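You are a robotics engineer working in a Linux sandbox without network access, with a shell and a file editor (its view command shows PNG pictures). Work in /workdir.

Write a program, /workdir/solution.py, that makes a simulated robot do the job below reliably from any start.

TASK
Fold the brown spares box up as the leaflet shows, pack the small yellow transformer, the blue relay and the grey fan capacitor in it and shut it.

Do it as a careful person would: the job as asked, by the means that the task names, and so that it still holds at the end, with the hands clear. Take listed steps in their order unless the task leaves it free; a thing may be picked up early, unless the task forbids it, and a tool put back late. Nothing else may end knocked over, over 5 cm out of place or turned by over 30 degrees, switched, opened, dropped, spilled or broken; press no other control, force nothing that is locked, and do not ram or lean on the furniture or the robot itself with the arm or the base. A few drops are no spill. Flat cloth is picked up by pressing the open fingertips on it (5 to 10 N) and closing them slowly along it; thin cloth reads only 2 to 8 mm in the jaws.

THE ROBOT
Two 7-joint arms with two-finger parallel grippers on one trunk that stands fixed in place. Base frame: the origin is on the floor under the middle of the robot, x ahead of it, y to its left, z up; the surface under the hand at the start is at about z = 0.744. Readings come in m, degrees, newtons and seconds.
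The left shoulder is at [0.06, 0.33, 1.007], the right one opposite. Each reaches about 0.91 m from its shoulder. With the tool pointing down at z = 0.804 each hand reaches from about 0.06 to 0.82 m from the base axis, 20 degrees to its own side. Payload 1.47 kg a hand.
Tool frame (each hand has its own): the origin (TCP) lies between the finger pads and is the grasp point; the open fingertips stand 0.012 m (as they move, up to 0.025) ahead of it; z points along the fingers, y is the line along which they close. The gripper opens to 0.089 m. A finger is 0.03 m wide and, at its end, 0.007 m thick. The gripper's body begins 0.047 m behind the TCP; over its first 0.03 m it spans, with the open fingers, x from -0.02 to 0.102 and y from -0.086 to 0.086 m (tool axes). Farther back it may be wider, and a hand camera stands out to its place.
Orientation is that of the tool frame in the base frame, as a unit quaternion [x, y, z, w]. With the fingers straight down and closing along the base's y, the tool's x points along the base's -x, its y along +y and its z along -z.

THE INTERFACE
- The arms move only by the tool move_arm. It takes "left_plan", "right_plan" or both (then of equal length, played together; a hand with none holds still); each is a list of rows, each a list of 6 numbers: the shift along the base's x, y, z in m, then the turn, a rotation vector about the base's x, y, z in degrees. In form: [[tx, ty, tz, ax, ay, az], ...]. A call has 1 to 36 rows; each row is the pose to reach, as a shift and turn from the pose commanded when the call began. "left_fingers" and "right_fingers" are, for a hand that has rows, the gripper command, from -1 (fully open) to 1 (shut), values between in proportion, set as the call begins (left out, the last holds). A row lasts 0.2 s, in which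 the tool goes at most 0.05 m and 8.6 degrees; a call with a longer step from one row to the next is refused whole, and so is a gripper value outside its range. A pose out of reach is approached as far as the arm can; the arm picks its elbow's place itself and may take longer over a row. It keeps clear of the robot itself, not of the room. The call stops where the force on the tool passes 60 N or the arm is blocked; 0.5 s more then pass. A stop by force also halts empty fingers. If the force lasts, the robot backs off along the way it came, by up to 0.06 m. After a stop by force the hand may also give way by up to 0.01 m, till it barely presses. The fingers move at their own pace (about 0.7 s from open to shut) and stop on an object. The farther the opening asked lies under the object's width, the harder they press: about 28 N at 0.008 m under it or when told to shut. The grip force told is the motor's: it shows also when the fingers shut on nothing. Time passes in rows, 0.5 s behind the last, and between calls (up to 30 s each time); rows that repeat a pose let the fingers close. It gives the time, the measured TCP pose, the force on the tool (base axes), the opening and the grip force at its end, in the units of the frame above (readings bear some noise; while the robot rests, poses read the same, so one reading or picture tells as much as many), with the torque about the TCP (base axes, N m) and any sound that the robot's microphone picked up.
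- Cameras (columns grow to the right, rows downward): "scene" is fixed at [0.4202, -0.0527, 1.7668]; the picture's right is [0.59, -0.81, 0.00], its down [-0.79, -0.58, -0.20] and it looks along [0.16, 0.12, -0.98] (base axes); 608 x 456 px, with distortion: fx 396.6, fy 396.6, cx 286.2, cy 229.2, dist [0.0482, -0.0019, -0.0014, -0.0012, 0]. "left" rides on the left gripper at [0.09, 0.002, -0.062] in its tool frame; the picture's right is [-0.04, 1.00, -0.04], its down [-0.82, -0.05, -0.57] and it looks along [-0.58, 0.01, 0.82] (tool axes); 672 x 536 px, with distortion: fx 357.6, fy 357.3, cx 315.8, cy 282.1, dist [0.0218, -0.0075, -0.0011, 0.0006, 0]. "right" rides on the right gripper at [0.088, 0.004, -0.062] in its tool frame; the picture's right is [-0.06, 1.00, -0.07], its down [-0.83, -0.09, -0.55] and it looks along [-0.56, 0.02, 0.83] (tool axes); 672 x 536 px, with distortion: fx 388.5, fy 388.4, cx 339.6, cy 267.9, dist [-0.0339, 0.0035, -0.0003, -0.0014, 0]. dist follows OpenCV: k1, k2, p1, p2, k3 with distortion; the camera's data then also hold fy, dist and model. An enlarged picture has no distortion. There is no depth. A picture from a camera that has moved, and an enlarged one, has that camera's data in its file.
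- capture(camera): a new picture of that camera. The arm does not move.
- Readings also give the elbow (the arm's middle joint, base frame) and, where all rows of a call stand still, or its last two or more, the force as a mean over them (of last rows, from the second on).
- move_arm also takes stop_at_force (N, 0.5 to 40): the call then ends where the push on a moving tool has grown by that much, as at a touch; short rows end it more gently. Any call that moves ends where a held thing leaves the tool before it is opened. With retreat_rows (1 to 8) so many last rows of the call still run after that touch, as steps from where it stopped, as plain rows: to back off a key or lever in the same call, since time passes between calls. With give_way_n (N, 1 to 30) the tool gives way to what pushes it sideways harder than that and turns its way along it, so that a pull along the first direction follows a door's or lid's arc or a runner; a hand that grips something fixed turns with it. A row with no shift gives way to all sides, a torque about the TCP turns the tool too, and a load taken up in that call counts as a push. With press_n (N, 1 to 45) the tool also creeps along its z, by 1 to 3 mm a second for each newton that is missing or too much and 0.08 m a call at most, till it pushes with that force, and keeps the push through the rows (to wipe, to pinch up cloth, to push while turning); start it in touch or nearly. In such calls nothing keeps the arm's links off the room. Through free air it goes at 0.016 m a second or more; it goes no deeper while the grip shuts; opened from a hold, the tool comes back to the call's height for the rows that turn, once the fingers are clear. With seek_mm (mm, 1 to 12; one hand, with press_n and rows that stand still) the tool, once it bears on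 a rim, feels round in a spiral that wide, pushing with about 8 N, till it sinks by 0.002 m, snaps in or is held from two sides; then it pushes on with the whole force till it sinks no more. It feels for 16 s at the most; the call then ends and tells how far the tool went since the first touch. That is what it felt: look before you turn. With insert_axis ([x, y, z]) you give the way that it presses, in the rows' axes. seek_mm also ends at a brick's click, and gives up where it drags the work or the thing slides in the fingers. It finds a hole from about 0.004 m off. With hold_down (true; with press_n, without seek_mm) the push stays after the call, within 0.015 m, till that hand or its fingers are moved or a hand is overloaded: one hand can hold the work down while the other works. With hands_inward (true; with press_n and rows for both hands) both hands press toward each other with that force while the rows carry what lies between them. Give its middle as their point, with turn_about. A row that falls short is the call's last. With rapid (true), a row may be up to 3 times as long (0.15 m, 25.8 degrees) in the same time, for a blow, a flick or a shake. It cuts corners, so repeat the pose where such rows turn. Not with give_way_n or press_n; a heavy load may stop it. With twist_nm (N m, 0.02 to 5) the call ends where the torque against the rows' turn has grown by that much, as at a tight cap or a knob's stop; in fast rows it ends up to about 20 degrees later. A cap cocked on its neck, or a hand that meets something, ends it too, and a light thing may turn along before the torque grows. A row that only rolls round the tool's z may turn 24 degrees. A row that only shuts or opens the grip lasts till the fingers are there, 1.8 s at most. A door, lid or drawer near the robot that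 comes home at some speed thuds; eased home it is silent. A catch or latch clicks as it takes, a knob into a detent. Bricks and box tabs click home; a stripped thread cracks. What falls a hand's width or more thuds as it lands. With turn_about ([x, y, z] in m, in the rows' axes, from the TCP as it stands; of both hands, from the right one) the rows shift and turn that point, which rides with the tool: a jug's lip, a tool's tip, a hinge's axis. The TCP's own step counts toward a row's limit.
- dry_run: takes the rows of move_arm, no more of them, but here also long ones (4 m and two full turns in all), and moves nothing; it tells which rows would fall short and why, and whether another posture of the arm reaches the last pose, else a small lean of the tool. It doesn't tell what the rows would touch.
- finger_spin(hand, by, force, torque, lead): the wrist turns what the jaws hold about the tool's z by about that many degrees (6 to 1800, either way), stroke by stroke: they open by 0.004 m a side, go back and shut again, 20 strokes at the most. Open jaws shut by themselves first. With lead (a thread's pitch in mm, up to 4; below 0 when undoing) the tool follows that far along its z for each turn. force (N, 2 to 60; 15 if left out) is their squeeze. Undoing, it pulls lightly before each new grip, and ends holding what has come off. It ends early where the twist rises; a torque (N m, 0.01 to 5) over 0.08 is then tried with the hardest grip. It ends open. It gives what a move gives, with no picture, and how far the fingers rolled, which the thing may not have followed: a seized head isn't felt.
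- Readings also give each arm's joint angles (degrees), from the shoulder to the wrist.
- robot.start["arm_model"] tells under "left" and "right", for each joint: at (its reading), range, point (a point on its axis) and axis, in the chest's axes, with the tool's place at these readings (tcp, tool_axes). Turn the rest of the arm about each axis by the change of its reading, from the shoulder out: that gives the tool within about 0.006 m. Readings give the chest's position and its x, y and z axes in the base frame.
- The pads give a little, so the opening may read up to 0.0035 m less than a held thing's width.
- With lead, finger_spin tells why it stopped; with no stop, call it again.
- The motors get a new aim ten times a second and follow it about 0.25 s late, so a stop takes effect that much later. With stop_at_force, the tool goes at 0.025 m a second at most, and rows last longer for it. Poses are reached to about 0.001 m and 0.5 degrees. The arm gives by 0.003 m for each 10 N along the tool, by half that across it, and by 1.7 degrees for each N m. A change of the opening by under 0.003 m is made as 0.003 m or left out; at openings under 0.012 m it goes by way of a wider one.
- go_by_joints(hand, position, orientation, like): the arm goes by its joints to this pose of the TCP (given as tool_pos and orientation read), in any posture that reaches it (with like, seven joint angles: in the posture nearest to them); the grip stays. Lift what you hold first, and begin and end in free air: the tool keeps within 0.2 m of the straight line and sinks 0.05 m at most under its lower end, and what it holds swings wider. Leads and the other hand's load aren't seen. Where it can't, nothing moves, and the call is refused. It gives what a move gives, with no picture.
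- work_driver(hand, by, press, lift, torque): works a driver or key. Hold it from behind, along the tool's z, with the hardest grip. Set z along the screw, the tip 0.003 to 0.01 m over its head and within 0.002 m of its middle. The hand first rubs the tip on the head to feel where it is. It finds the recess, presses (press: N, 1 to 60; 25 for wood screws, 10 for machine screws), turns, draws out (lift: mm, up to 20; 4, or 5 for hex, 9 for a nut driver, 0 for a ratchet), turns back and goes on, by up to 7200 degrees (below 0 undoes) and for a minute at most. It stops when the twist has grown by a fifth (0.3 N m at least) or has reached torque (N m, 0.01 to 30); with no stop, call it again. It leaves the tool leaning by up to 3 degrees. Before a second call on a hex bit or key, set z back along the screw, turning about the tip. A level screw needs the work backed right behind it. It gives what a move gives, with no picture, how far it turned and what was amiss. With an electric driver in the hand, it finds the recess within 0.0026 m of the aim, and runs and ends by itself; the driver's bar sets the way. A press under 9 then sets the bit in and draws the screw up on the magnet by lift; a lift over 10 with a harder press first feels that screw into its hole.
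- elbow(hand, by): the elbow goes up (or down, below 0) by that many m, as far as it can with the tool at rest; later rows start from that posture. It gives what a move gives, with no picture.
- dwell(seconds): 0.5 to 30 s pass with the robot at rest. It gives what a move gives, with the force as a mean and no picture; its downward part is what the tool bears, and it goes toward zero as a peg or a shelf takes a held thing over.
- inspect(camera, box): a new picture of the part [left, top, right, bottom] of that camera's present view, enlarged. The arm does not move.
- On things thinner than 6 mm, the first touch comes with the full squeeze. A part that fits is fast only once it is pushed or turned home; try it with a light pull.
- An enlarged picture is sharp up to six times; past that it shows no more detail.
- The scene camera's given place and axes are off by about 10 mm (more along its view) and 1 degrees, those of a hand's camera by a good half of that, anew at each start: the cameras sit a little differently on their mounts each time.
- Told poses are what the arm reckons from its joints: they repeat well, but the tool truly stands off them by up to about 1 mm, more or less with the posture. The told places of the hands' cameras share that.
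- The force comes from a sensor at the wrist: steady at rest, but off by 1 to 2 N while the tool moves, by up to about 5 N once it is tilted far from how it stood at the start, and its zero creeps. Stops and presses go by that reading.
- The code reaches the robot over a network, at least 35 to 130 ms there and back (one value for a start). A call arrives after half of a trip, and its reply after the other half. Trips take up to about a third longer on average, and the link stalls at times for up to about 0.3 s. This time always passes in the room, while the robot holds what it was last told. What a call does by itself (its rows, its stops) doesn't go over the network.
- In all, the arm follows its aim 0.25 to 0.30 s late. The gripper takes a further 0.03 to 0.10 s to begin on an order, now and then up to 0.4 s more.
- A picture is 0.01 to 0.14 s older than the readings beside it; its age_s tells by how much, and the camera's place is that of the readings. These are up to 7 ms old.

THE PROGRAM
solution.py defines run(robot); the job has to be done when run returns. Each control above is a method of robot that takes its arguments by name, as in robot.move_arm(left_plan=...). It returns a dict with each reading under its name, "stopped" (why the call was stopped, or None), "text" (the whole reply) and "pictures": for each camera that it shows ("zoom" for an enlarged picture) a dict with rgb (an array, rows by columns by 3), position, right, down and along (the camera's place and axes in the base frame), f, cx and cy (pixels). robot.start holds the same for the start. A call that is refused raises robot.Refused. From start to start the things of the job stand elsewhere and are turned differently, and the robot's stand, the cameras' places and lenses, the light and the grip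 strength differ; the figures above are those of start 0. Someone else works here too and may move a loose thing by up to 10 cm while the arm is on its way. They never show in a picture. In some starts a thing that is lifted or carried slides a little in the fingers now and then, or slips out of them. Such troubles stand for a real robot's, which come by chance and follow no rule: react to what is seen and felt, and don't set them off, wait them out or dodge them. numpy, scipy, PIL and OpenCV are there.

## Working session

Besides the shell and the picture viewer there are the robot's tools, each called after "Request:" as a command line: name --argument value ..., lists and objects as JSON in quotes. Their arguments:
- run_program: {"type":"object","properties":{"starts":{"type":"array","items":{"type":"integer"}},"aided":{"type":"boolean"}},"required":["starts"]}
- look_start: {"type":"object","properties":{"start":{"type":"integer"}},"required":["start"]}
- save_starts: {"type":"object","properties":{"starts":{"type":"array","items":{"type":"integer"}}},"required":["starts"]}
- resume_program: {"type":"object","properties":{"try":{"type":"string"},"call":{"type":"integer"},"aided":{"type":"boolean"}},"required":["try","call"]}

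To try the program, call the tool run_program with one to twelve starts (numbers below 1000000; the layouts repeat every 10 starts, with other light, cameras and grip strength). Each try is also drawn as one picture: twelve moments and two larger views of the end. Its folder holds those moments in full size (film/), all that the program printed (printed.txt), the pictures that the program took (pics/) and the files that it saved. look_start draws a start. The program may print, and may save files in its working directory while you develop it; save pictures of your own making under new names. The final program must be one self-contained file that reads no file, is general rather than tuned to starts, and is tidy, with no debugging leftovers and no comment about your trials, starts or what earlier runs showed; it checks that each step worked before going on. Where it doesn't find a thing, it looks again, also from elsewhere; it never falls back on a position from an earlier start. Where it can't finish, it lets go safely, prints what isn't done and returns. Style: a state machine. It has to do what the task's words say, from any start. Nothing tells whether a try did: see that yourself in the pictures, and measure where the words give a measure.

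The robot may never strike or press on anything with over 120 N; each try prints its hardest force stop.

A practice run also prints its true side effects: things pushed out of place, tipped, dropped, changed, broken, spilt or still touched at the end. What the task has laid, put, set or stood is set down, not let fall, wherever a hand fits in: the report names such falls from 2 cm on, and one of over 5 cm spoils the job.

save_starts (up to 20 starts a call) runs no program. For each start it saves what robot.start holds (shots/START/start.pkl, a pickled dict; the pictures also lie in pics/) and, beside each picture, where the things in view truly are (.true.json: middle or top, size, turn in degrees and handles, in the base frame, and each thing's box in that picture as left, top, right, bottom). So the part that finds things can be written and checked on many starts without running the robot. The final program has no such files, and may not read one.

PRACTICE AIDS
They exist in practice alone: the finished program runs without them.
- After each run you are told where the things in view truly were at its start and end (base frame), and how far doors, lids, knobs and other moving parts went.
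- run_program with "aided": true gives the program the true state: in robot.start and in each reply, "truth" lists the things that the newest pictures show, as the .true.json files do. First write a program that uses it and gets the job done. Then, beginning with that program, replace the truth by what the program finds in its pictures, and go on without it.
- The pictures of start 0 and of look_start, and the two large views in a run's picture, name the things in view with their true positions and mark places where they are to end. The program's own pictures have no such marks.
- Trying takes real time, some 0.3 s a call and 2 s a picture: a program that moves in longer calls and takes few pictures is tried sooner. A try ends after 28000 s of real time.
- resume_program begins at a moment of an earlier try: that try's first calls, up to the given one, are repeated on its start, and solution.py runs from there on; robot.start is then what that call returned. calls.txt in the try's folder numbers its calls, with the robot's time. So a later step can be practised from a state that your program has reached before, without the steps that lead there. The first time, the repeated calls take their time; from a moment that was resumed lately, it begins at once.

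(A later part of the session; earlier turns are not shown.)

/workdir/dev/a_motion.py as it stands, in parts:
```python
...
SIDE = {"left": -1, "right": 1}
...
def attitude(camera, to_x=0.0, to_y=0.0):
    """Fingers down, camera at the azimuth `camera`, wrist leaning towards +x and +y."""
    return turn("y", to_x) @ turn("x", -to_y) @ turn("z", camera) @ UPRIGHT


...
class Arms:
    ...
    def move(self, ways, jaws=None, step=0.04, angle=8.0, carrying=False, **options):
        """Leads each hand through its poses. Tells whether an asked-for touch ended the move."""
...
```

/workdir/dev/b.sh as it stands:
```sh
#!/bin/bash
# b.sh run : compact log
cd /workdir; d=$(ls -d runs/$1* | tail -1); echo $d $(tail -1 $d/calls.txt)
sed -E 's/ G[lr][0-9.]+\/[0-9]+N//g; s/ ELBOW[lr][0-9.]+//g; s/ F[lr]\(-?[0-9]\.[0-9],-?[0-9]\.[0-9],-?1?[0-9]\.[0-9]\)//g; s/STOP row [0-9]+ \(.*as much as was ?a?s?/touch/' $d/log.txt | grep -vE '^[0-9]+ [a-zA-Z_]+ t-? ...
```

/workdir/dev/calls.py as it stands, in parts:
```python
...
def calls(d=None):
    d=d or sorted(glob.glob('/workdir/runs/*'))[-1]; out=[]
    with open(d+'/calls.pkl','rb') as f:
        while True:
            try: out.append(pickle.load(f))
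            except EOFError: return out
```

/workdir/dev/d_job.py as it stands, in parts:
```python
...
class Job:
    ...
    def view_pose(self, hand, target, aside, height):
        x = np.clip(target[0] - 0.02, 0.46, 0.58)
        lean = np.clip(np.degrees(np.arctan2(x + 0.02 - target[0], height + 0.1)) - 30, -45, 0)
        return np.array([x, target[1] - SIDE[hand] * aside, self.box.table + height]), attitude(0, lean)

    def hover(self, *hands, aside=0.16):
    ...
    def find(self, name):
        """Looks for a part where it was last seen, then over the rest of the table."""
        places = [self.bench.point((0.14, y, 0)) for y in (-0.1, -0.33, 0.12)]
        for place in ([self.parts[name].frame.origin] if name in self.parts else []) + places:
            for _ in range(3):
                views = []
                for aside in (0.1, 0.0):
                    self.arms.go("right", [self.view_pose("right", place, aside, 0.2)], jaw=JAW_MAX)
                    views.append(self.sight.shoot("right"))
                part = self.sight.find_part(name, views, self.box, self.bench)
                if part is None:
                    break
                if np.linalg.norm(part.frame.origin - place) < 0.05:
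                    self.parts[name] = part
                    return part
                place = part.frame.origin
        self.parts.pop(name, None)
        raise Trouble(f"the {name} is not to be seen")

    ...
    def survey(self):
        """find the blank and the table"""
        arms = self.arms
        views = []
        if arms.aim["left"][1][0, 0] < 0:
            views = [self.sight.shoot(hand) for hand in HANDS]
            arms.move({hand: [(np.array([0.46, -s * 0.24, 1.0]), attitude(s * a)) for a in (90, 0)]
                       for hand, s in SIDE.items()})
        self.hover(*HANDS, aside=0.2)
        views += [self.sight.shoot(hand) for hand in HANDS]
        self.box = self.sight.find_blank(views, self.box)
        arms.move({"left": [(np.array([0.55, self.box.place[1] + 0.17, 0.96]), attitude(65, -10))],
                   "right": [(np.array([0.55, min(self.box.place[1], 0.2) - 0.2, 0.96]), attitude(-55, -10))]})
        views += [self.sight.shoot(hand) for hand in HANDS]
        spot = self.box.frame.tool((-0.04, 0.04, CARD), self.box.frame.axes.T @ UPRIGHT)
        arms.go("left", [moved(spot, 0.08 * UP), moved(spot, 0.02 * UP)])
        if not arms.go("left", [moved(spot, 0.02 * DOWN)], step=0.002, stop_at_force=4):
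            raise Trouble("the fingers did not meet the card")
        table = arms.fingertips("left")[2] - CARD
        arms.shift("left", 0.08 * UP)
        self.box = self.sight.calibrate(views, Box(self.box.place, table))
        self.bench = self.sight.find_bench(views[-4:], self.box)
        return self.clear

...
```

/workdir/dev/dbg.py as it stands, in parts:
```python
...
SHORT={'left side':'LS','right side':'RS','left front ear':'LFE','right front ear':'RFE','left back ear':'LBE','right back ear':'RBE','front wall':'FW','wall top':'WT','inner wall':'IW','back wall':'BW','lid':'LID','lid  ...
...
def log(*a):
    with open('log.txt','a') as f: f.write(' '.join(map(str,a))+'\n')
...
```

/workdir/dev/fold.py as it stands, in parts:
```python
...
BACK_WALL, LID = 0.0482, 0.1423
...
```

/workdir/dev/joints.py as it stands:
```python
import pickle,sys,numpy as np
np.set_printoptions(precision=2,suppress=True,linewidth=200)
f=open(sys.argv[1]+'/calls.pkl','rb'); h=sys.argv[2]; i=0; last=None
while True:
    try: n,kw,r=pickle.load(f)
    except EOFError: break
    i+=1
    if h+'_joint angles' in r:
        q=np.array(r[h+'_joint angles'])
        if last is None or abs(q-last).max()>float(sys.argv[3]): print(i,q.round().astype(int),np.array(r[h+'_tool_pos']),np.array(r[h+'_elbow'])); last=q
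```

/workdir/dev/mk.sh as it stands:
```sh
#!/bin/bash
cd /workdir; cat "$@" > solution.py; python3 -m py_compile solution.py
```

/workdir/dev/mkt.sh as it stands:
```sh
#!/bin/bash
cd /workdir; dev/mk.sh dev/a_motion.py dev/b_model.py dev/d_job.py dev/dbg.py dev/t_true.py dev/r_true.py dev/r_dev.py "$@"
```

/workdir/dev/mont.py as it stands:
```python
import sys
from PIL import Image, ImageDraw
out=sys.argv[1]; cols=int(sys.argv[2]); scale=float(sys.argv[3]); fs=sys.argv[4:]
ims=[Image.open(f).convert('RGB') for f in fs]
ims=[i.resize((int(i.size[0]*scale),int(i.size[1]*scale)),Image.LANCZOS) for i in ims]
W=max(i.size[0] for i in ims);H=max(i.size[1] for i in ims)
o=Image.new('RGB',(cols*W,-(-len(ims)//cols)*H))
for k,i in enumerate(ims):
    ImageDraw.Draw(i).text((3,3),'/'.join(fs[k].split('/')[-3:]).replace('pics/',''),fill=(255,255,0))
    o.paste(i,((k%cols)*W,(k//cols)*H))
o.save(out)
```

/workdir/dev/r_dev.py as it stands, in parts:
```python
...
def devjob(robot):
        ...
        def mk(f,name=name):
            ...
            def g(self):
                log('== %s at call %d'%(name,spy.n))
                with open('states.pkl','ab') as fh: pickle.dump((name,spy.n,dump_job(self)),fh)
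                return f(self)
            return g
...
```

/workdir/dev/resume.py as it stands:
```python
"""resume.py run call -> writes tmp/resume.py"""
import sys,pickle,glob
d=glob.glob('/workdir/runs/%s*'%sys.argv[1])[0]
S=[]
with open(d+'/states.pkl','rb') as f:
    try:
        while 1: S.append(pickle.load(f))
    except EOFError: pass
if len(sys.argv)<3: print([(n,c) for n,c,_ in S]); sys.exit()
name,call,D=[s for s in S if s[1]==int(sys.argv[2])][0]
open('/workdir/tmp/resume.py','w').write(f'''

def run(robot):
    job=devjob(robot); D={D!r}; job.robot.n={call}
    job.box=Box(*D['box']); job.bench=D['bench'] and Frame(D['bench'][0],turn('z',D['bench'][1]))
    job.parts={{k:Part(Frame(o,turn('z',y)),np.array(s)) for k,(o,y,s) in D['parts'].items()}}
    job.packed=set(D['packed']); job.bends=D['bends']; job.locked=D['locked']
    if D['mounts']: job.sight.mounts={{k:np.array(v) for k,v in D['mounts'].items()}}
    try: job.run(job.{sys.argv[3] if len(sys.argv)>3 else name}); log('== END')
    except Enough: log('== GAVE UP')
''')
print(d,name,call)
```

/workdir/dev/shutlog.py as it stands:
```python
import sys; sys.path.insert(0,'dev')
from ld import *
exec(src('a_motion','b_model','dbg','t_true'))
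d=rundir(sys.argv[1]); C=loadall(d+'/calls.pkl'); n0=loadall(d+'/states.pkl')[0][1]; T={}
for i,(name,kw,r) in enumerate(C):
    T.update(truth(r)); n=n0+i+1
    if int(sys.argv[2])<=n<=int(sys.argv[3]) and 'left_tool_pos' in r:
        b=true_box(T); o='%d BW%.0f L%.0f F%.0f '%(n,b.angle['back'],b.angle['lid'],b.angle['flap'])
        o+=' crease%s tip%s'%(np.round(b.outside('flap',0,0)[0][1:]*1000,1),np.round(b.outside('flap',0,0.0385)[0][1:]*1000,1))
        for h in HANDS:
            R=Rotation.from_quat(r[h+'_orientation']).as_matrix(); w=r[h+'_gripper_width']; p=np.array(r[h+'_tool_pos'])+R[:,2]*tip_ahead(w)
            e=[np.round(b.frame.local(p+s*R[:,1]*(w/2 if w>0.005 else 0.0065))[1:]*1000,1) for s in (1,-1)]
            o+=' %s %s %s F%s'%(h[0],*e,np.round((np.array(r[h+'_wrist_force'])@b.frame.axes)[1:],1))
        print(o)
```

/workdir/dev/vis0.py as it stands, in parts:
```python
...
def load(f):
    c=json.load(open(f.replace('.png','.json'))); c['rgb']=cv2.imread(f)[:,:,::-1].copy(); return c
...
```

```bash
cd /workdir && python3 dev/resume.py 039 394 && dev/mkt.sh tmp/resume.py && python3 - <<'EOF'
s=open('/workdir/dev/r_dev.py').read()
s=s.replace("                return f(self)","                V[name]+=1\n                if name=='shut' and V[name]>3: raise Enough\n                return f(self)").replace("n=[0]","n=[0]; V=Counter()")
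open('/workdir/dev/r_dev.py','w').write(s)
EOF
dev/mkt.sh tmp/resume.py
```

```text
/workdir/runs/039_start0 pack 394
```

Request:
resume_program --try "039_start0" --call 394 --aided true

```text
start 0: the program ran to its end; ended at 901 s after 99 calls; force stops 0; side effects: none; picture: runs/041_start0/film.png
truly, at the start (base frame, m): brown spares box middle [0.628, 0.159, 0.745], turned 2.0 degrees; small yellow transformer middle [0.524, -0.102, 0.754], turned -86.0 degrees; brown spares box inside top [0.628, 0.161, 0.747], turned 2.0 degrees; blue relay middle [0.61, -0.086, 0.755], turned 155.0 degrees; grey fan capacitor middle [0.753, -0.02, 0.753], turned 65.0 degrees; brown spares box left side middle [0.517, 0.155, 0.745], turned to 0.0 degrees (shut 90.0, open 0.0); brown spares box left back ear middle [0.514, 0.255, 0.745], turned to 0.0 degrees (shut 90.0, open 0.0); brown spares box left front ear middle [0.521, 0.053, 0.745], turned to -0.0 degrees (shut 90.0, open 0.0); brown spares box left lid wing middle [0.521, 0.354, 0.745], turned to 0.0 degrees (shut 90.0, open 0.0); brown spares box back wall middle [0.624, 0.26, 0.745], turned to -0.0 degrees (shut 90.0, open 0.0); brown spares box inner wall middle [0.633, 0.004, 0.745], turned to 0.0 degrees (shut 90.0, open 0.0); brown spares box front wall middle [0.631, 0.058, 0.745], turned to -0.0 degrees (shut 90.0, open 0.0); brown spares box lid middle [0.621, 0.355, 0.745], turned to 0.0 degrees (shut 90.0, open 0.0); brown spares box wall top middle [0.632, 0.031, 0.745], turned to -0.0 degrees (shut 90.0, open 0.0); brown spares box lid flap middle [0.618, 0.446, 0.745], turned to 0.0 degrees (shut 90.0, open 0.0); brown spares box right side middle [0.738, 0.163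, 0.745], turned to 0.0 degrees (shut 90.0, open 0.0)
truly, at the end (base frame, m): brown spares box middle [0.561, 0.081, 0.745], turned -3.0 degrees; brown spares box inside top [0.561, 0.082, 0.747], turned -3.0 degrees; brown spares box wall top middle [0.558, 0.007, 0.794], turned to 82.0 degrees (shut 90.0, open 0.0); brown spares box front wall middle [0.557, 0.004, 0.769], turned to 89.5 degrees (shut 90.0, open 0.0); brown spares box lid flap middle [0.558, 0.016, 0.773], turned to 86.7 degrees (shut 90.0, open 0.0); brown spares box inner wall middle [0.558, 0.011, 0.77], turned to 97.0 degrees (shut 90.0, open 0.0); brown spares box back wall middle [0.565, 0.158, 0.769], turned to 87.4 degrees (shut 90.0, open 0.0); brown spares box lid middle [0.562, 0.088, 0.793], turned to 93.0 degrees (shut 90.0, open 0.0); brown spares box left lid wing middle [0.481, 0.089, 0.774], turned to 95.6 degrees (shut 90.0, open 0.0); brown spares box left side middle [0.475, 0.085, 0.769], turned to 91.5 degrees (shut 90.0, open 0.0); brown spares box right lid wing middle [0.641, 0.081, 0.774], turned to 95.6 degrees (shut 90.0, open 0.0); brown spares box right side middle [0.647, 0.077, 0.769], turned to 91.4 degrees (shut 90.0, open 0.0); leaflet middle [0.939, 0.272, 0.876], turned -73.0 degrees
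truly, parts that move: brown spares box left side turns from 90 (shut) to 0 (open) degrees: 0 at the start, 0 to 159.1 on the way, 91.5 at the end; brown spares box left back ear turns from 90 (shut) to 0 (open) degrees: 0 at the start, -72.9 to 158.6 on the way, 89.5 at the end; brown spares box left front ear turns from 90 (shut) to 0 (open) degrees: -0 at the start, -72 to 153.4 on the way, 89.6 at the end; brown spares box left lid wing turns from 90 (shut) to 0 (open) degrees: 0 at the start, -0.1 to 164.2 on the way, 95.6 at the end; brown spares box back wall turns from 90 (shut) to 0 (open) degrees: -0 at the start, -1.1 to 90.6 on the way, 87.4 at the end; brown spares box inner wall turns from 90 (shut) to 0 (open) degrees: 0 at the start, 0 to 109.3 on the way, 97 at the end; brown spares box front wall turns from 90 (shut) to 0 (open) degrees: -0 at the start, -1.3 to 90.6 on the way, 89.5 at the end; brown spares box lid turns from 90 (shut) to 0 (open) degrees: 0 at the start, -0.5 to 93 on the way, 93 at the end
```

```bash
cd /workdir && dev/b.sh 041
```

```text
runs/041_start0 493 901.4 s capture
== pack at call 394
395 moveLR LFE90 RFE90 LBE91 FW90 WT82 IW97 BW41 FL55 LW96 RW96 box(561,87,745)y-2t0
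399 moveL LS92 RS91
401 moveR RBE91
411 moveR touch
== pack at call 413
434 moveR touch
== pack at call 436
457 moveR touch
== pack at call 459
== shut at call 470
476 moveR box(561,88,745)y-2t0
478 moveL BW91 LID43 box(561,87,745)y-2t0
479 moveR LID42 box(561,85,745)y-2t0
480 moveLR LID53 box(561,83,745)y-2t0
481 moveR BW90 LID60 FL62 box(561,85,745)y-2t0 NEAR10:knuckle1/knuckle-1
482 moveL box(561,86,745)y-2t0
483 moveR LID67 FL88 box(561,88,745)y-2t0
484 moveR BW89 LID79 FL101
485 moveR LBE90 RBE90 BW87 LID93 FL87 box(561,81,745)y-3t0
== shut at call 488
== END
```

```bash
cd /workdir && python3 dev/shutlog.py 041 480 486; ls runs/039_start0/pics/*.png | wc -l; python3 dev/mont.py tmp/m.png 6 0.42 $(ls runs/039_start0/pics/*.png | sed -n '1,6p;9,10p;15,20p;25,26p;31,36p;45,50p;53,54p') $(ls runs/041_start0/pics/*.png | tail -10)
```

```text
480 BW91 L53 F55  crease[-39.3 135.2] tip[-75.8 122.9] l [20.9 98.8] [27.8 87.9] F[-0.   3.4] r [-66.5 169.5] [-22. 167.] F[-0.2 -0.2]
481 BW90 L60 F62  crease[-48.8 120.6] tip[-81.2  99.8] l [19.  97.9] [25.9 87. ] F[-0.9  0.7] r [-67.8 108.1] [-22.9 106.9] F[-1.   1.2]
482 BW90 L60 F62  crease[-49.1 120.2] tip[-81.6  99.5] l [77.8 40. ] [87.7 31.6] F[-0.6  0.8] r [-68.3 107.6] [-23.4 106.4] F[-0.3  0.6]
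483 BW90 L67 F88  crease[-55.  106.9] tip[-71.4  72. ] l [77.4 40.1] [87.3 31.8] F[1.9 0.5] r [-64.7  85.8] [-20.1  92.6] F[-3.1  1.9]
484 BW89 L79 F101  crease[-63.7  78.6] tip[-64.   40.1] l [77.8 40.3] [87.7 32. ] F[2.6 0.9] r [-63.5  55.4] [-21.1  70.9] F[-3.   0.9]
485 BW87 L93 F87  crease[-65.1  48.7] tip[-67.1  10.3] l [82.9 40.3] [92.8 31.9] F[-0.4  0.6] r [-69.3  52.4] [-24.7  51.1] F[-0.2  0.4]
486 BW87 L93 F87  crease[-65.1  48.7] tip[-67.1  10.3] l [82.9 40.3] [92.8 31.9] F[-0.5  0.7] r [-69.2  52.5] [-24.3  51.1] F[-0.3  0.8]
98
```

View /workdir/tmp/m.png

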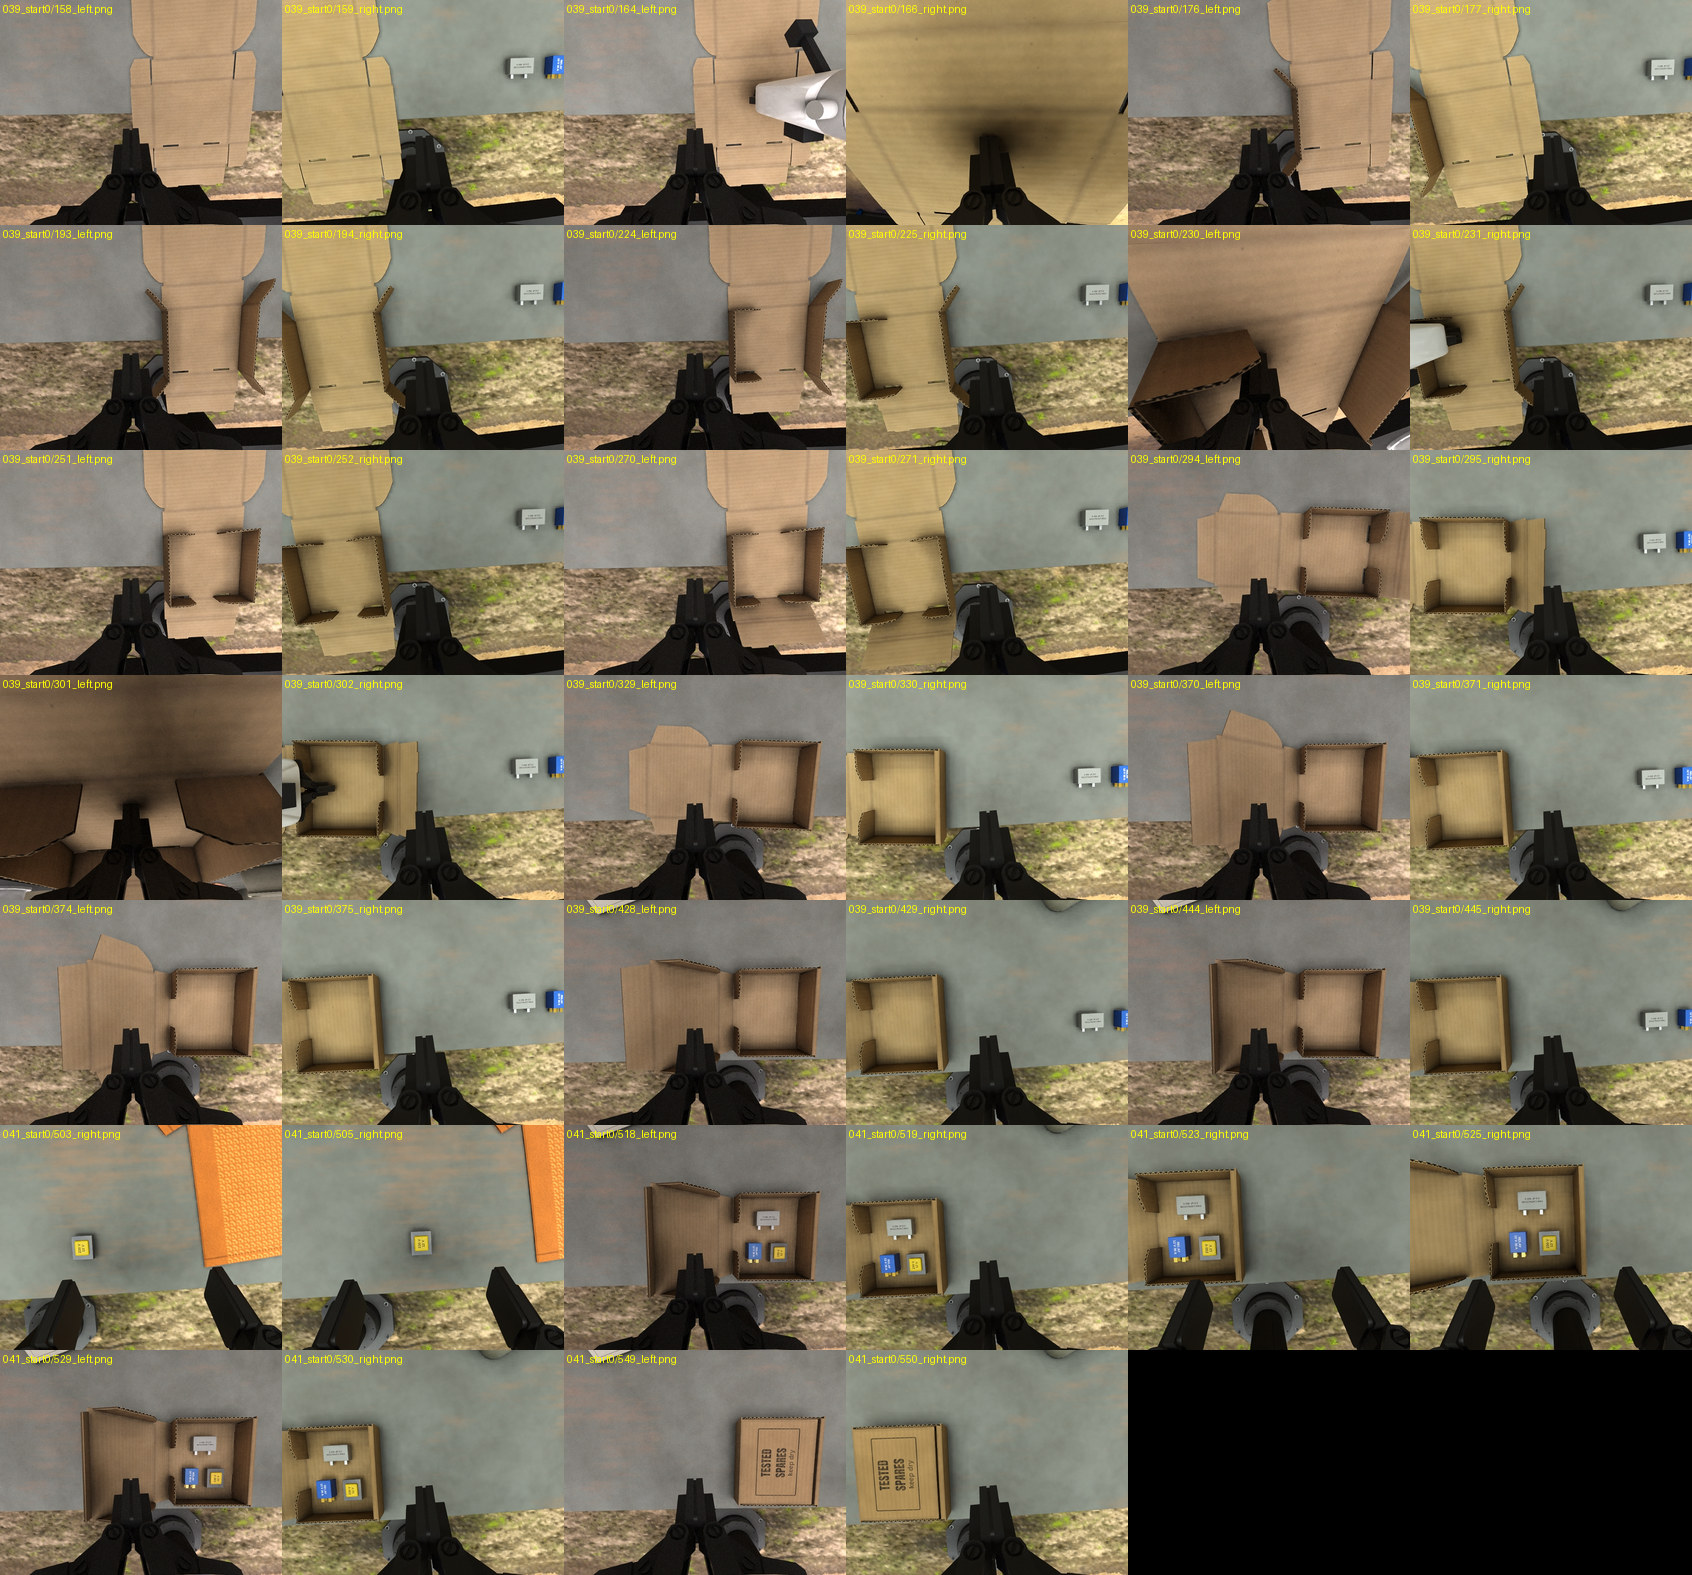

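```bash
cd /workdir && python3 - <<'EOF'
s=open('dev/d_job.py').read()
s=s.replace('''        x = np.clip(target[0] - 0.02, 0.46, 0.58)
        lean = np.clip(np.degrees(np.arctan2(x + 0.02 - target[0], height + 0.1)) - 30, -45, 0)
        return np.array([x, target[1] - SIDE[hand] * aside, self.box.table + height]), attitude(0, lean)
''','''        x, y = np.clip(target[0] - 0.04, 0.46, 0.6), -SIDE[hand] * aside
        lean = np.clip(np.degrees(np.arctan2(x + 0.04 - target[0], height + 0.1)) - 25, -45, 0)
        return np.array([x, target[1] + y, self.box.table + height]), attitude(0, lean, np.clip(70 * y, -11, 11))
''')
s=s.replace("for aside in (0.1, 0.0):","for aside in (0.1, -0.03):")
open('dev/d_job.py','w').write(s)
EOF
dev/mkt.sh
```

```text
(no output)
```

Request:
run_program --starts '[3,6,9]' --aided true

```text
start 3: the program ran to its end; ended at 11 s after 13 calls; force stops 0; side effects: none; picture: runs/042_start3/film.png
truly, at the start (base frame, m): brown spares box middle [0.619, 0.263, 0.736], turned -31.0 degrees; small yellow transformer middle [0.651, -0.126, 0.746], turned 137.0 degrees; brown spares box inside top [0.619, 0.264, 0.738], turned -31.0 degrees; blue relay middle [0.805, -0.038, 0.746], turned 37.0 degrees; grey fan capacitor middle [0.724, -0.069, 0.745], turned -47.0 degrees; brown spares box left front ear middle [0.471, 0.233, 0.736], turned to -0.0 degrees (shut 90.0, open 0.0); brown spares box inner wall middle [0.538, 0.13, 0.736], turned to 0.0 degrees (shut 90.0, open 0.0); brown spares box wall top middle [0.552, 0.153, 0.736], turned to -0.0 degrees (shut 90.0, open 0.0); brown spares box front wall middle [0.566, 0.177, 0.736], turned to -0.0 degrees (shut 90.0, open 0.0); brown spares box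 left side middle [0.524, 0.32, 0.736], turned to -0.0 degrees (shut 90.0, open 0.0); brown spares box right front ear middle [0.66, 0.118, 0.736], turned to -0.0 degrees (shut 90.0, open 0.0); brown spares box left back ear middle [0.576, 0.406, 0.736], turned to 0.0 degrees (shut 90.0, open 0.0); brown spares box right side middle [0.713, 0.206, 0.736], turned to 0.0 degrees (shut 90.0, open 0.0); brown spares box back wall middle [0.671, 0.349, 0.736], turned to -0.0 degrees (shut 90.0, open 0.0); brown spares box right back ear middle [0.765, 0.291, 0.736], turned to 0.0 degrees (shut 90.0, open 0.0)
truly, at the end (base frame, m): brown spares box middle [0.619, 0.263, 0.736], turned -31.0 degrees; small yellow transformer middle [0.651, -0.126, 0.746], turned 137.0 degrees; brown spares box inside top [0.619, 0.264, 0.738], turned -31.0 degrees; blue relay middle [0.805, -0.038, 0.746], turned 37.0 degrees; grey fan capacitor middle [0.724, -0.069, 0.745], turned -47.0 degrees; brown spares box left front ear middle [0.471, 0.233, 0.736], turned to -0.0 degrees (shut 90.0, open 0.0); brown spares box left side middle [0.524, 0.32, 0.736], turned to -0.0 degrees (shut 90.0, open 0.0); brown spares box front wall middle [0.566, 0.177, 0.736], turned to -0.0 degrees (shut 90.0, open 0.0); brown spares box wall top middle [0.552, 0.153, 0.736], turned to -0.0 degrees (shut 90.0, open 0.0); brown spares box inner wall middle [0.538, 0.13, 0.736], turned to 0.0 degrees (shut 90.0, open 0.0); brown spares box left back ear middle [0.576, 0.406, 0.736], turned to 0.0 degrees (shut 90.0, open 0.0); brown spares box right front ear middle [0.66, 0.118, 0.736], turned to -0.0 degrees (shut 90.0, open 0.0); brown spares box back wall middle [0.671, 0.349, 0.736], turned to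 -0.0 degrees (shut 90.0, open 0.0); brown spares box right side middle [0.713, 0.206, 0.736], turned to 0.0 degrees (shut 90.0, open 0.0); brown spares box left lid wing middle [0.636, 0.485, 0.736], turned to 0.0 degrees (shut 90.0, open 0.0); brown spares box right back ear middle [0.765, 0.291, 0.736], turned to 0.0 degrees (shut 90.0, open 0.0)
truly, parts that move: brown spares box left front ear turns from 90 (shut) to 0 (open) degrees: -0 at the start, -0 to -0 on the way, -0 at the end; brown spares box inner wall turns from 90 (shut) to 0 (open) degrees: 0 at the start, 0 to 0 on the way, 0 at the end; brown spares box wall top turns from 90 (shut) to 0 (open) degrees: -0 at the start, -0 to -0 on the way, -0 at the end; brown spares box front wall turns from 90 (shut) to 0 (open) degrees: -0 at the start, -0 to -0 on the way, -0 at the end; brown spares box left side turns from 90 (shut) to 0 (open) degrees: -0 at the start, -0 to -0 on the way, -0 at the end; brown spares box right front ear turns from 90 (shut) to 0 (open) degrees: -0 at the start, -0 to -0 on the way, -0 at the end; brown spares box left back ear turns from 90 (shut) to 0 (open) degrees: 0 at the start, 0 to 0 on the way, 0 at the end; brown spares box right side turns from 90 (shut) to 0 (open) degrees: 0 at the start, 0 to 0 on the way, 0 at the end

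start 6: the program ran to its end; ended at 10 s after 13 calls; force stops 0; side effects: none; picture: runs/042_start6/film.png
truly, at the start (base frame, m): brown spares box middle [0.575, 0.323, 0.733], turned 13.0 degrees; small yellow transformer middle [0.492, 0.037, 0.743], turned 130.0 degrees; brown spares box inside top [0.574, 0.324, 0.735], turned 13.0 degrees; blue relay middle [0.709, -0.012, 0.742], turned -70.0 degrees; grey fan capacitor middle [0.503, 0.106, 0.741], turned -33.0 degrees; brown spares box left back ear middle [0.445, 0.396, 0.733], turned to 0.0 degrees (shut 90.0, open 0.0); brown spares box left side middle [0.467, 0.298, 0.733], turned to 0.0 degrees (shut 90.0, open 0.0); brown spares box left front ear middle [0.489, 0.198, 0.733], turned to -0.0 degrees (shut 90.0, open 0.0); brown spares box left lid wing middle [0.433, 0.495, 0.733], turned to 0.0 degrees (shut 90.0, open 0.0); brown spares box inner wall middle [0.609, 0.171, 0.733], turned to 0.0 degrees (shut 90.0, open 0.0); brown spares box back wall middle [0.553, 0.421, 0.733], turned to -0.0 degrees (shut 90.0, open 0.0); brown spares box wall top middle [0.603, 0.198, 0.733], turned to -0.0 degrees (shut 90.0, open 0.0); brown spares box lid middle [0.532, 0.514, 0.733], turned to 0.0 degrees (shut 90.0, open 0.0); brown spares box front wall middle [0.597, 0.224, 0.733], turned to -0.0 degrees (shut 90.0, open 0.0); brown spares box lid flap middle [0.512, 0.603, 0.733], turned to 0.0 degrees (shut 90.0, open 0.0); brown spares box right back ear middle [0.66, 0.445, 0.733], turned to 0.0 degrees (shut 90.0, open 0.0)
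truly, at the end (base frame, m): brown spares box middle [0.575, 0.323, 0.733], turned 13.0 degrees; small yellow transformer middle [0.492, 0.037, 0.743], turned 130.0 degrees; brown spares box inside top [0.574, 0.324, 0.735], turned 13.0 degrees; blue relay middle [0.709, -0.012, 0.742], turned -70.0 degrees; grey fan capacitor middle [0.503, 0.106, 0.741], turned -33.0 degrees; brown spares box left side middle [0.467, 0.298, 0.733], turned to 0.0 degrees (shut 90.0, open 0.0); brown spares box left front ear middle [0.489, 0.198, 0.733], turned to -0.0 degrees (shut 90.0, open 0.0); brown spares box left back ear middle [0.445, 0.396, 0.733], turned to 0.0 degrees (shut 90.0, open 0.0); brown spares box front wall middle [0.597, 0.224, 0.733], turned to -0.0 degrees (shut 90.0, open 0.0); brown spares box back wall middle [0.553, 0.421, 0.733], turned to -0.0 degrees (shut 90.0, open 0.0); brown spares box wall top middle [0.603, 0.198, 0.733], turned to -0.0 degrees (shut 90.0, open 0.0); brown spares box inner wall middle [0.609, 0.171, 0.733], turned to 0.0 degrees (shut 90.0, open 0.0); brown spares box left lid wing middle [0.433, 0.495, 0.733], turned to 0.0 degrees (shut 90.0, open 0.0); brown spares box lid middle [0.532, 0.514, 0.733], turned to 0.0 degrees (shut 90.0, open 0.0); brown spares box right side middle [0.683, 0.347, 0.733], turned to 0.0 degrees (shut 90.0, open 0.0); brown spares box right front ear middle [0.705, 0.247, 0.733], turned to -0.0 degrees (shut 90.0, open 0.0)
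truly, parts that move: brown spares box left back ear turns from 90 (shut) to 0 (open) degrees: 0 at the start, 0 to 0 on the way, 0 at the end; brown spares box left side turns from 90 (shut) to 0 (open) degrees: 0 at the start, 0 to 0 on the way, 0 at the end; brown spares box left front ear turns from 90 (shut) to 0 (open) degrees: -0 at the start, -0 to -0 on the way, -0 at the end; brown spares box left lid wing turns from 90 (shut) to 0 (open) degrees: 0 at the start, 0 to 0 on the way, 0 at the end; brown spares box inner wall turns from 90 (shut) to 0 (open) degrees: 0 at the start, 0 to 0 on the way, 0 at the end; brown spares box back wall turns from 90 (shut) to 0 (open) degrees: -0 at the start, -0 to -0 on the way, -0 at the end; brown spares box wall top turns from 90 (shut) to 0 (open) degrees: -0 at the start, -0 to -0 on the way, -0 at the end; brown spares box lid turns from 90 (shut) to 0 (open) degrees: 0 at the start, 0 to 0 on the way, 0 at the end

start 9: the program ran to its end; ended at 11 s after 13 calls; force stops 0; side effects: none; picture: runs/042_start9/film.png
truly, at the start (base frame, m): brown spares box middle [0.629, 0.14, 0.744], turned -2.0 degrees; small yellow transformer middle [0.785, 0.085, 0.753], turned 30.0 degrees; brown spares box inside top [0.629, 0.142, 0.745], turned -2.0 degrees; blue relay middle [0.76, -0.1, 0.753], turned 154.0 degrees; grey fan capacitor middle [0.653, -0.186, 0.752], turned -82.0 degrees; brown spares box left back ear middle [0.522, 0.244, 0.744], turned to 0.0 degrees (shut 90.0, open 0.0); brown spares box left side middle [0.518, 0.144, 0.744], turned to -0.0 degrees (shut 90.0, open 0.0); brown spares box left lid wing middle [0.535, 0.343, 0.744], turned to 0.0 degrees (shut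 90.0, open 0.0); brown spares box left front ear middle [0.514, 0.042, 0.744], turned to -0.0 degrees (shut 90.0, open 0.0); brown spares box back wall middle [0.632, 0.241, 0.744], turned to -0.0 degrees (shut 90.0, open 0.0); brown spares box lid middle [0.636, 0.336, 0.744], turned to 0.0 degrees (shut 90.0, open 0.0); brown spares box front wall middle [0.625, 0.039, 0.744], turned to -0.0 degrees (shut 90.0, open 0.0)
truly, at the end (base frame, m): brown spares box middle [0.629, 0.14, 0.744], turned -2.0 degrees; small yellow transformer middle [0.785, 0.085, 0.753], turned 30.0 degrees; brown spares box inside top [0.629, 0.142, 0.745], turned -2.0 degrees; blue relay middle [0.76, -0.1, 0.753], turned 154.0 degrees; grey fan capacitor middle [0.653, -0.186, 0.752], turned -82.0 degrees; brown spares box left back ear middle [0.522, 0.244, 0.744], turned to 0.0 degrees (shut 90.0, open 0.0); brown spares box left side middle [0.518, 0.144, 0.744], turned to -0.0 degrees (shut 90.0, open 0.0); brown spares box left lid wing middle [0.535, 0.343, 0.744], turned to 0.0 degrees (shut 90.0, open 0.0); brown spares box back wall middle [0.632, 0.241, 0.744], turned to -0.0 degrees (shut 90.0, open 0.0); brown spares box left front ear middle [0.514, 0.042, 0.744], turned to -0.0 degrees (shut 90.0, open 0.0); brown spares box lid middle [0.636, 0.336, 0.744], turned to 0.0 degrees (shut 90.0, open 0.0); brown spares box front wall middle [0.625, 0.039, 0.744], turned to -0.0 degrees (shut 90.0, open 0.0); brown spares box lid flap middle [0.639, 0.427, 0.744], turned to 0.0 degrees (shut 90.0, open 0.0); brown spares box wall top middle [0.624, 0.012, 0.744], turned to -0.0 degrees (shut 90.0, open 0.0); brown spares box right back ear middle [0.743, 0.236, 0.744],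 turned to 0.0 degrees (shut 90.0, open 0.0); brown spares box right lid wing middle [0.736, 0.336, 0.744], turned to 0.0 degrees (shut 90.0, open 0.0)
truly, parts that move: brown spares box left back ear turns from 90 (shut) to 0 (open) degrees: 0 at the start, 0 to 0 on the way, 0 at the end; brown spares box left side turns from 90 (shut) to 0 (open) degrees: -0 at the start, -0 to -0 on the way, -0 at the end; brown spares box left lid wing turns from 90 (shut) to 0 (open) degrees: 0 at the start, 0 to 0 on the way, 0 at the end; brown spares box left front ear turns from 90 (shut) to 0 (open) degrees: -0 at the start, -0 to -0 on the way, -0 at the end; brown spares box back wall turns from 90 (shut) to 0 (open) degrees: -0 at the start, -0 to -0 on the way, -0 at the end; brown spares box lid turns from 90 (shut) to 0 (open) degrees: 0 at the start, 0 to 0 on the way, 0 at the end; brown spares box front wall turns from 90 (shut) to 0 (open) degrees: -0 at the start, -0 to -0 on the way, -0 at the end; brown spares box lid flap turns from 90 (shut) to 0 (open) degrees: 0 at the start, 0 to 0 on the way, 0 at the end
```

```bash
cd /workdir && cat > dev/s.py <<'EOF'
"""one line per state: truth at each state's entry + anomalies"""
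import sys,re,glob
for a in sys.argv[1:]:
  for d in sorted(glob.glob('/workdir/runs/%s*'%a)):
    print('#####',d.split('/')[-1],open(d+'/calls.txt').read().strip().split('\n')[-1]); cur={}; ch={}; line=''; fmax=0
    def flush():
        if line: print(line,' '.join(k+v for k,v in ch.items()),'Fmax%.0f'%fmax if fmax>22 else '')
    for l in open(d+'/log.txt'):
        l=l.rstrip()
        if l.startswith('=='): flush(); ch={}; fmax=0; line=l[3:].replace(' at call ','@'); continue
        if not re.match(r'\d+ ',l): print('   ',l[:200]); continue
        for k,v in re.findall(r' (LS|RS|LFE|RFE|LBE|RBE|FW|WT|IW|BW|LID|FL|LW|RW)(-?\d+)',l):
            if k not in ch: cur.setdefault(k,0); cur['0'+k]=cur[k]
            cur[k]=int(v); ch[k]=v
            if abs(cur[k]-cur['0'+k])<3: ch.pop(k); cur[k]=cur['0'+k]
        m=re.search(r'box(\S+)',l)
        if m: ch['box']=m.group(1)
        for f in re.findall(r'F[lr]\(([^)]*)\)',l): fmax=max(fmax,sum(float(x)**2 for x in f.split(','))**.5)
        if re.search(r'NEAR(-\d+|[0-2]):|JOINTS|SHORT|ELBOW.0\.[0-7]|ELBOW.0\.8[0-4]|heard|STOP(?!.*as much as|.*left the tool)',l): print('   ',l.split()[0],' '.join(re.findall(r'NEAR\S+|JOINTS.\[[^]]*\]|SHORT.*|ELBOW\S+|heard.*|STOP.*',l))[:170])
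    flush()
EOF
python3 dev/s.py 042 043 044
```

```text
##### 042_start3 13 10.9 s move_arm
    3 ELBOWr0.95 JOINTSr[  36  110 -153  114   86  154  176] SHORT r row 9 (row 9: joint 7 at its end (1 is at the shoulder); short by 0.014 m and 3.0 degrees)
    PRINT While trying to find the blank and the table: a pose is out of reach
    4 ELBOWr0.95 JOINTSr[  36  109 -153  114   86  154  175]
    5 ELBOWr0.95 JOINTSr[  36  109 -153  114   86  154  175]
survey@0 box(619,263,736)y-31t0 
    8 ELBOWr0.95 JOINTSr[  36  109 -153  114   86  154  175] SHORT r row 1 (row 1: joint 7 at its end (1 is at the shoulder); short by 0.029 m and 6.0 degrees)
    PRINT While trying to find the blank and the table: a pose is out of reach
    9 ELBOWr0.95 JOINTSr[  36  109 -153  114   86  154  175]
    10 ELBOWr0.95 JOINTSr[  36  109 -153  114   86  154  175]
survey@5  
    13 ELBOWr0.95 JOINTSr[  36  109 -153  114   86  154  175] SHORT r row 1 (row 1: joint 7 at its end (1 is at the shoulder); short by 0.029 m and 6.0 degrees)
    PRINT While trying to find the blank and the table: a pose is out of reach
survey@10  
GAVE UP  
##### 042_start6 13 10.3 s move_arm
    3 ELBOWl0.95 JOINTSl[-133 -110   26  117   79  155  175] SHORT l row 9 (row 9: the arm would meet the robot's body; short by 0.015 m and 8.0 degrees)
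    PRINT While trying to find the blank and the table: a pose is out of reach
    4 ELBOWl0.95 JOINTSl[-133 -110   26  117   79  155  175]
    5 ELBOWl0.95 JOINTSl[-133 -110   26  117   80  155  175]
survey@0 box(575,323,733)y13t0 
    8 ELBOWl0.95 JOINTSl[-133 -110   26  117   80  155  175] SHORT l row 1 (row 1: joint 7 at its end (1 is at the shoulder); short by 0.014 m and 8.0 degrees)
    PRINT While trying to find the blank and the table: a pose is out of reach
    9 ELBOWl0.95 JOINTSl[-133 -110   26  117   80  155  175]
    10 ELBOWl0.95 JOINTSl[-133 -110   26  117   80  155  175]
survey@5  
    13 ELBOWl0.95 JOINTSl[-133 -110   26  117   80  155  175] SHORT l row 1 (row 1: joint 7 at its end (1 is at the shoulder); short by 0.014 m and 8.0 degrees)
    PRINT While trying to find the blank and the table: a pose is out of reach
survey@10  
GAVE UP  
##### 042_start9 13 11.2 s move_arm
    3 ELBOWr0.96 JOINTSr[  37  109 -152  114   84  153  175] SHORT r row 9 (row 9: joint 7 at its end (1 is at the shoulder); short by 0.012 m and 3.0 degrees)
    PRINT While trying to find the blank and the table: a pose is out of reach
    4 ELBOWr0.96 JOINTSr[  37  109 -152  114   84  153  175]
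    5 ELBOWr0.96 JOINTSr[  37  109 -152  114   84  153  175]
survey@0 box(629,140,744)y-2t0 
    8 ELBOWr0.96 JOINTSr[  37  109 -152  114   84  153  175] SHORT r row 1 (row 1: joint 7 at its end (1 is at the shoulder); short by 0.03 m and 6.0 degrees)
    PRINT While trying to find the blank and the table: a pose is out of reach
    9 ELBOWr0.96 JOINTSr[  37  109 -152  114   84  153  175]
    10 ELBOWr0.96 JOINTSr[  37  109 -152  114   84  153  175]
survey@5  
    13 ELBOWr0.96 JOINTSr[  37  109 -152  114   84  153  175] SHORT r row 1 (row 1: joint 7 at its end (1 is at the shoulder); short by 0.03 m and 6.0 degrees)
    PRINT While trying to find the blank and the table: a pose is out of reach
survey@10  
GAVE UP  
```

```bash
cd /workdir && python3 - <<'EOF'
import pickle,numpy as np
for n in range(20):
    s=pickle.load(open(f'shots/{n}/start.pkl','rb'))
    print(n,*[f"{np.round(s[h+'_joint angles']).astype(int).tolist()} {np.round(s[h+'_tool_pos'],2)}" for h in ('left','right')])
print([j['range'] for j in s['arm_model']['left']['joints']] if 'joints' in s['arm_model']['left'] else s['arm_model']['left'])
EOF
python3 dev/joints.py runs/038_start0 left 20 | head -4;python3 dev/joints.py runs/038_start0 right 20 | head -4
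```

```text
0 [72, -26, -43, 125, -18, 76, -143] [0.42 0.2  1.03] [66, -17, -37, 122, -11, 72, -146] [ 0.43 -0.16  1.02]
1 [74, -23, -47, 116, -16, 81, -148] [0.45 0.21 1.06] [66, -14, -37, 120, -9, 71, -147] [ 0.44 -0.15  1.02]
2 [82, -33, -47, 118, -24, 87, -138] [0.41 0.21 1.08] [57, -22, -19, 120, -7, 81, -140] [ 0.37 -0.12  1.07]
3 [73, -23, -45, 126, -17, 71, -143] [0.43 0.18 1.  ] [-12, 8, -28, 92, 4, 81, 139] [ 0.47 -0.65  1.06]
4 [46, -9, -18, 119, -3, 69, -150] [0.44 0.13 1.01] [64, -30, -38, 128, -18, 78, -145] [ 0.41 -0.22  1.03]
5 [71, -30, -41, 122, -19, 82, -143] [0.41 0.21 1.06] [66, -15, -38, 122, -10, 70, -147] [ 0.44 -0.15  1.01]
6 [-39, -33, 24, 130, 13, 82, 159] [0.38 0.37 1.06] [23, 4, 13, 110, -1, 66, -144] [ 0.46 -0.04  0.98]
7 [96, -48, -73, 110, -46, 88, -148] [0.52 0.36 1.01] [28, -3, 3, 111, 0, 72, -149] [ 0.45 -0.09  1.03]
8 [87, -45, -60, 123, -38, 85, -140] [0.45 0.29 1.02] [66, -23, -37, 121, -14, 78, -146] [ 0.42 -0.19  1.05]
9 [71, -31, -40, 119, -19, 86, -143] [0.41 0.22 1.08] [-14, 8, -28, 92, 4, 81, 137] [ 0.46 -0.66  1.07]
10 [91, -40, -65, 123, -37, 79, -140] [0.46 0.26 1.  ] [-48, 32, 71, 91, -30, 79, -154] [ 0.61 -0.27  1.  ]
11 [48, -12, -20, 121, -4, 70, -151] [0.44 0.15 1.01] [91, -38, -52, 117, -29, 89, -133] [ 0.42 -0.2   1.07]
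12 [87, -43, -63, 126, -38, 79, -140] [0.45 0.28 0.99] [48, -16, -10, 118, -3, 78, -141] [ 0.38 -0.1   1.06]
13 [83, -30, -47, 116, -22, 86, -139] [0.42 0.19 1.08] [-36, 7, -2, 95, 0, 77, 142] [ 0.47 -0.65  1.04]
14 [73, -24, -43, 123, -16, 76, -144] [0.42 0.18 1.03] [-51, 31, 73, 97, -30, 75, -152] [ 0.6  -0.26  0.98]
15 [91, -43, -61, 119, -37, 86, -140] [0.46 0.27 1.03] [66, -14, -37, 120, -9, 72, -147] [ 0.44 -0.15  1.02]
16 [85, -51, -58, 116, -41, 95, -145] [0.45 0.35 1.06] [29, 0, 4, 108, 0, 72, -147] [ 0.46 -0.07  1.02]
17 [82, -45, -44, 120, -30, 95, -135] [0.39 0.25 1.09] [41, -9, -1, 107, 0, 82, -140] [ 0.39 -0.05  1.09]
18 [73, -23, -44, 126, -17, 72, -143] [0.43 0.18 1.01] [66, -22, -38, 126, -14, 72, -146] [ 0.42 -0.19  1.02]
19 [73, -23, -42, 118, -15, 80, -144] [0.43 0.18 1.06] [98, -24, -62, 108, -21, 84, -140] [ 0.46 -0.17  1.07]
{'at': [73.0, -22.86, -41.93, 118.28, -15.32, 79.46, -143.76], 'range': [[-175.0, 175.0], [-116.0, 118.0], [-175.0, 175.0], [-3.0, 181.0], [-175.0, 175.0], [-95.0, 178.0], [-175.0, 175.0]], 'point': [[0.06, 0.33, 0.0], [0.06, 0.33, 0.0], [0.0267, 0.4388, 0.27], [0.0708, 0.4147, 0.2852], [0.3655, 0.2241, 0.2963], [0.3655, 0.2241, 0.2963], [0.4269, 0.1791, 0.1993]], 'axis': [[0.0, 0.0, -1.0], [0.9563, 0.2923, 0.0], [0.1136, -0.3715, -0.9215], [0.5314, 0.8064, -0.2596], [-0.7931, 0.5813, 0.1821], [0.5912, 0.8065, 0.0003], [-0.0008, 0.0002, 1.0]], 'slides': [False, False, False, False, False, False, False], 'tcp': [0.427, 0.1791, 0.0495], 'tool_axes': [[-1.0, 0.0, -0.0008], [0.0, 1.0, -0.0002], [0.0008, -0.0002, -1.0]]}
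3 [ 41 -14 -26 125  -6  68  18] [0.46 0.24 1.  ] [0.06 0.36 1.3 ]
4 [ 38 -10 -44 134  -8  24  -1] [0.58 0.38 0.98] [0.07 0.37 1.3 ]
5 [-26  -8  20 134  13  24 -16] [0.58 0.38 0.98] [0.07 0.32 1.3 ]
8 [-30  -3  30 124   2  49  64] [0.55 0.33 0.96] [0.1  0.32 1.3 ]
3 [ 37 -14 -22 125  -5  68  17] [ 0.46 -0.24  1.  ] [ 0.05 -0.36  1.3 ]
4 [ 45  10 -10 111 -25  36  52] [ 0.58 -0.02  0.98] [ 0.14 -0.27  1.29]
8 [ 43  13 -12 104  -3  54  89] [ 0.55 -0.04  0.96] [ 0.15 -0.26  1.28]
16 [ 33  -3 -19 135 -25  20  36] [ 0.57 -0.2   0.94] [ 0.1  -0.33  1.3 ]
```

```bash
cd /workdir && python3 - <<'EOF'
s=open('dev/d_job.py').read()
s=s.replace('''            arms.move({hand: [(np.array([0.46, -s * 0.24, 1.0]), attitude(s * a)) for a in (90, 0)]
                       for hand, s in SIDE.items()})
''','''            via = {hand: -s * np.copysign(90, arms.reading[hand + "_joint angles"][6]) for hand, s in SIDE.items()}
            arms.move({hand: [(np.array([0.46, -s * 0.24, 1.0]), attitude(a)) for a in (via[hand], 0)]
                       for hand, s in SIDE.items()})
''')
open('dev/d_job.py','w').write(s)
EOF
dev/mkt.sh
```

```text
(no output)
```

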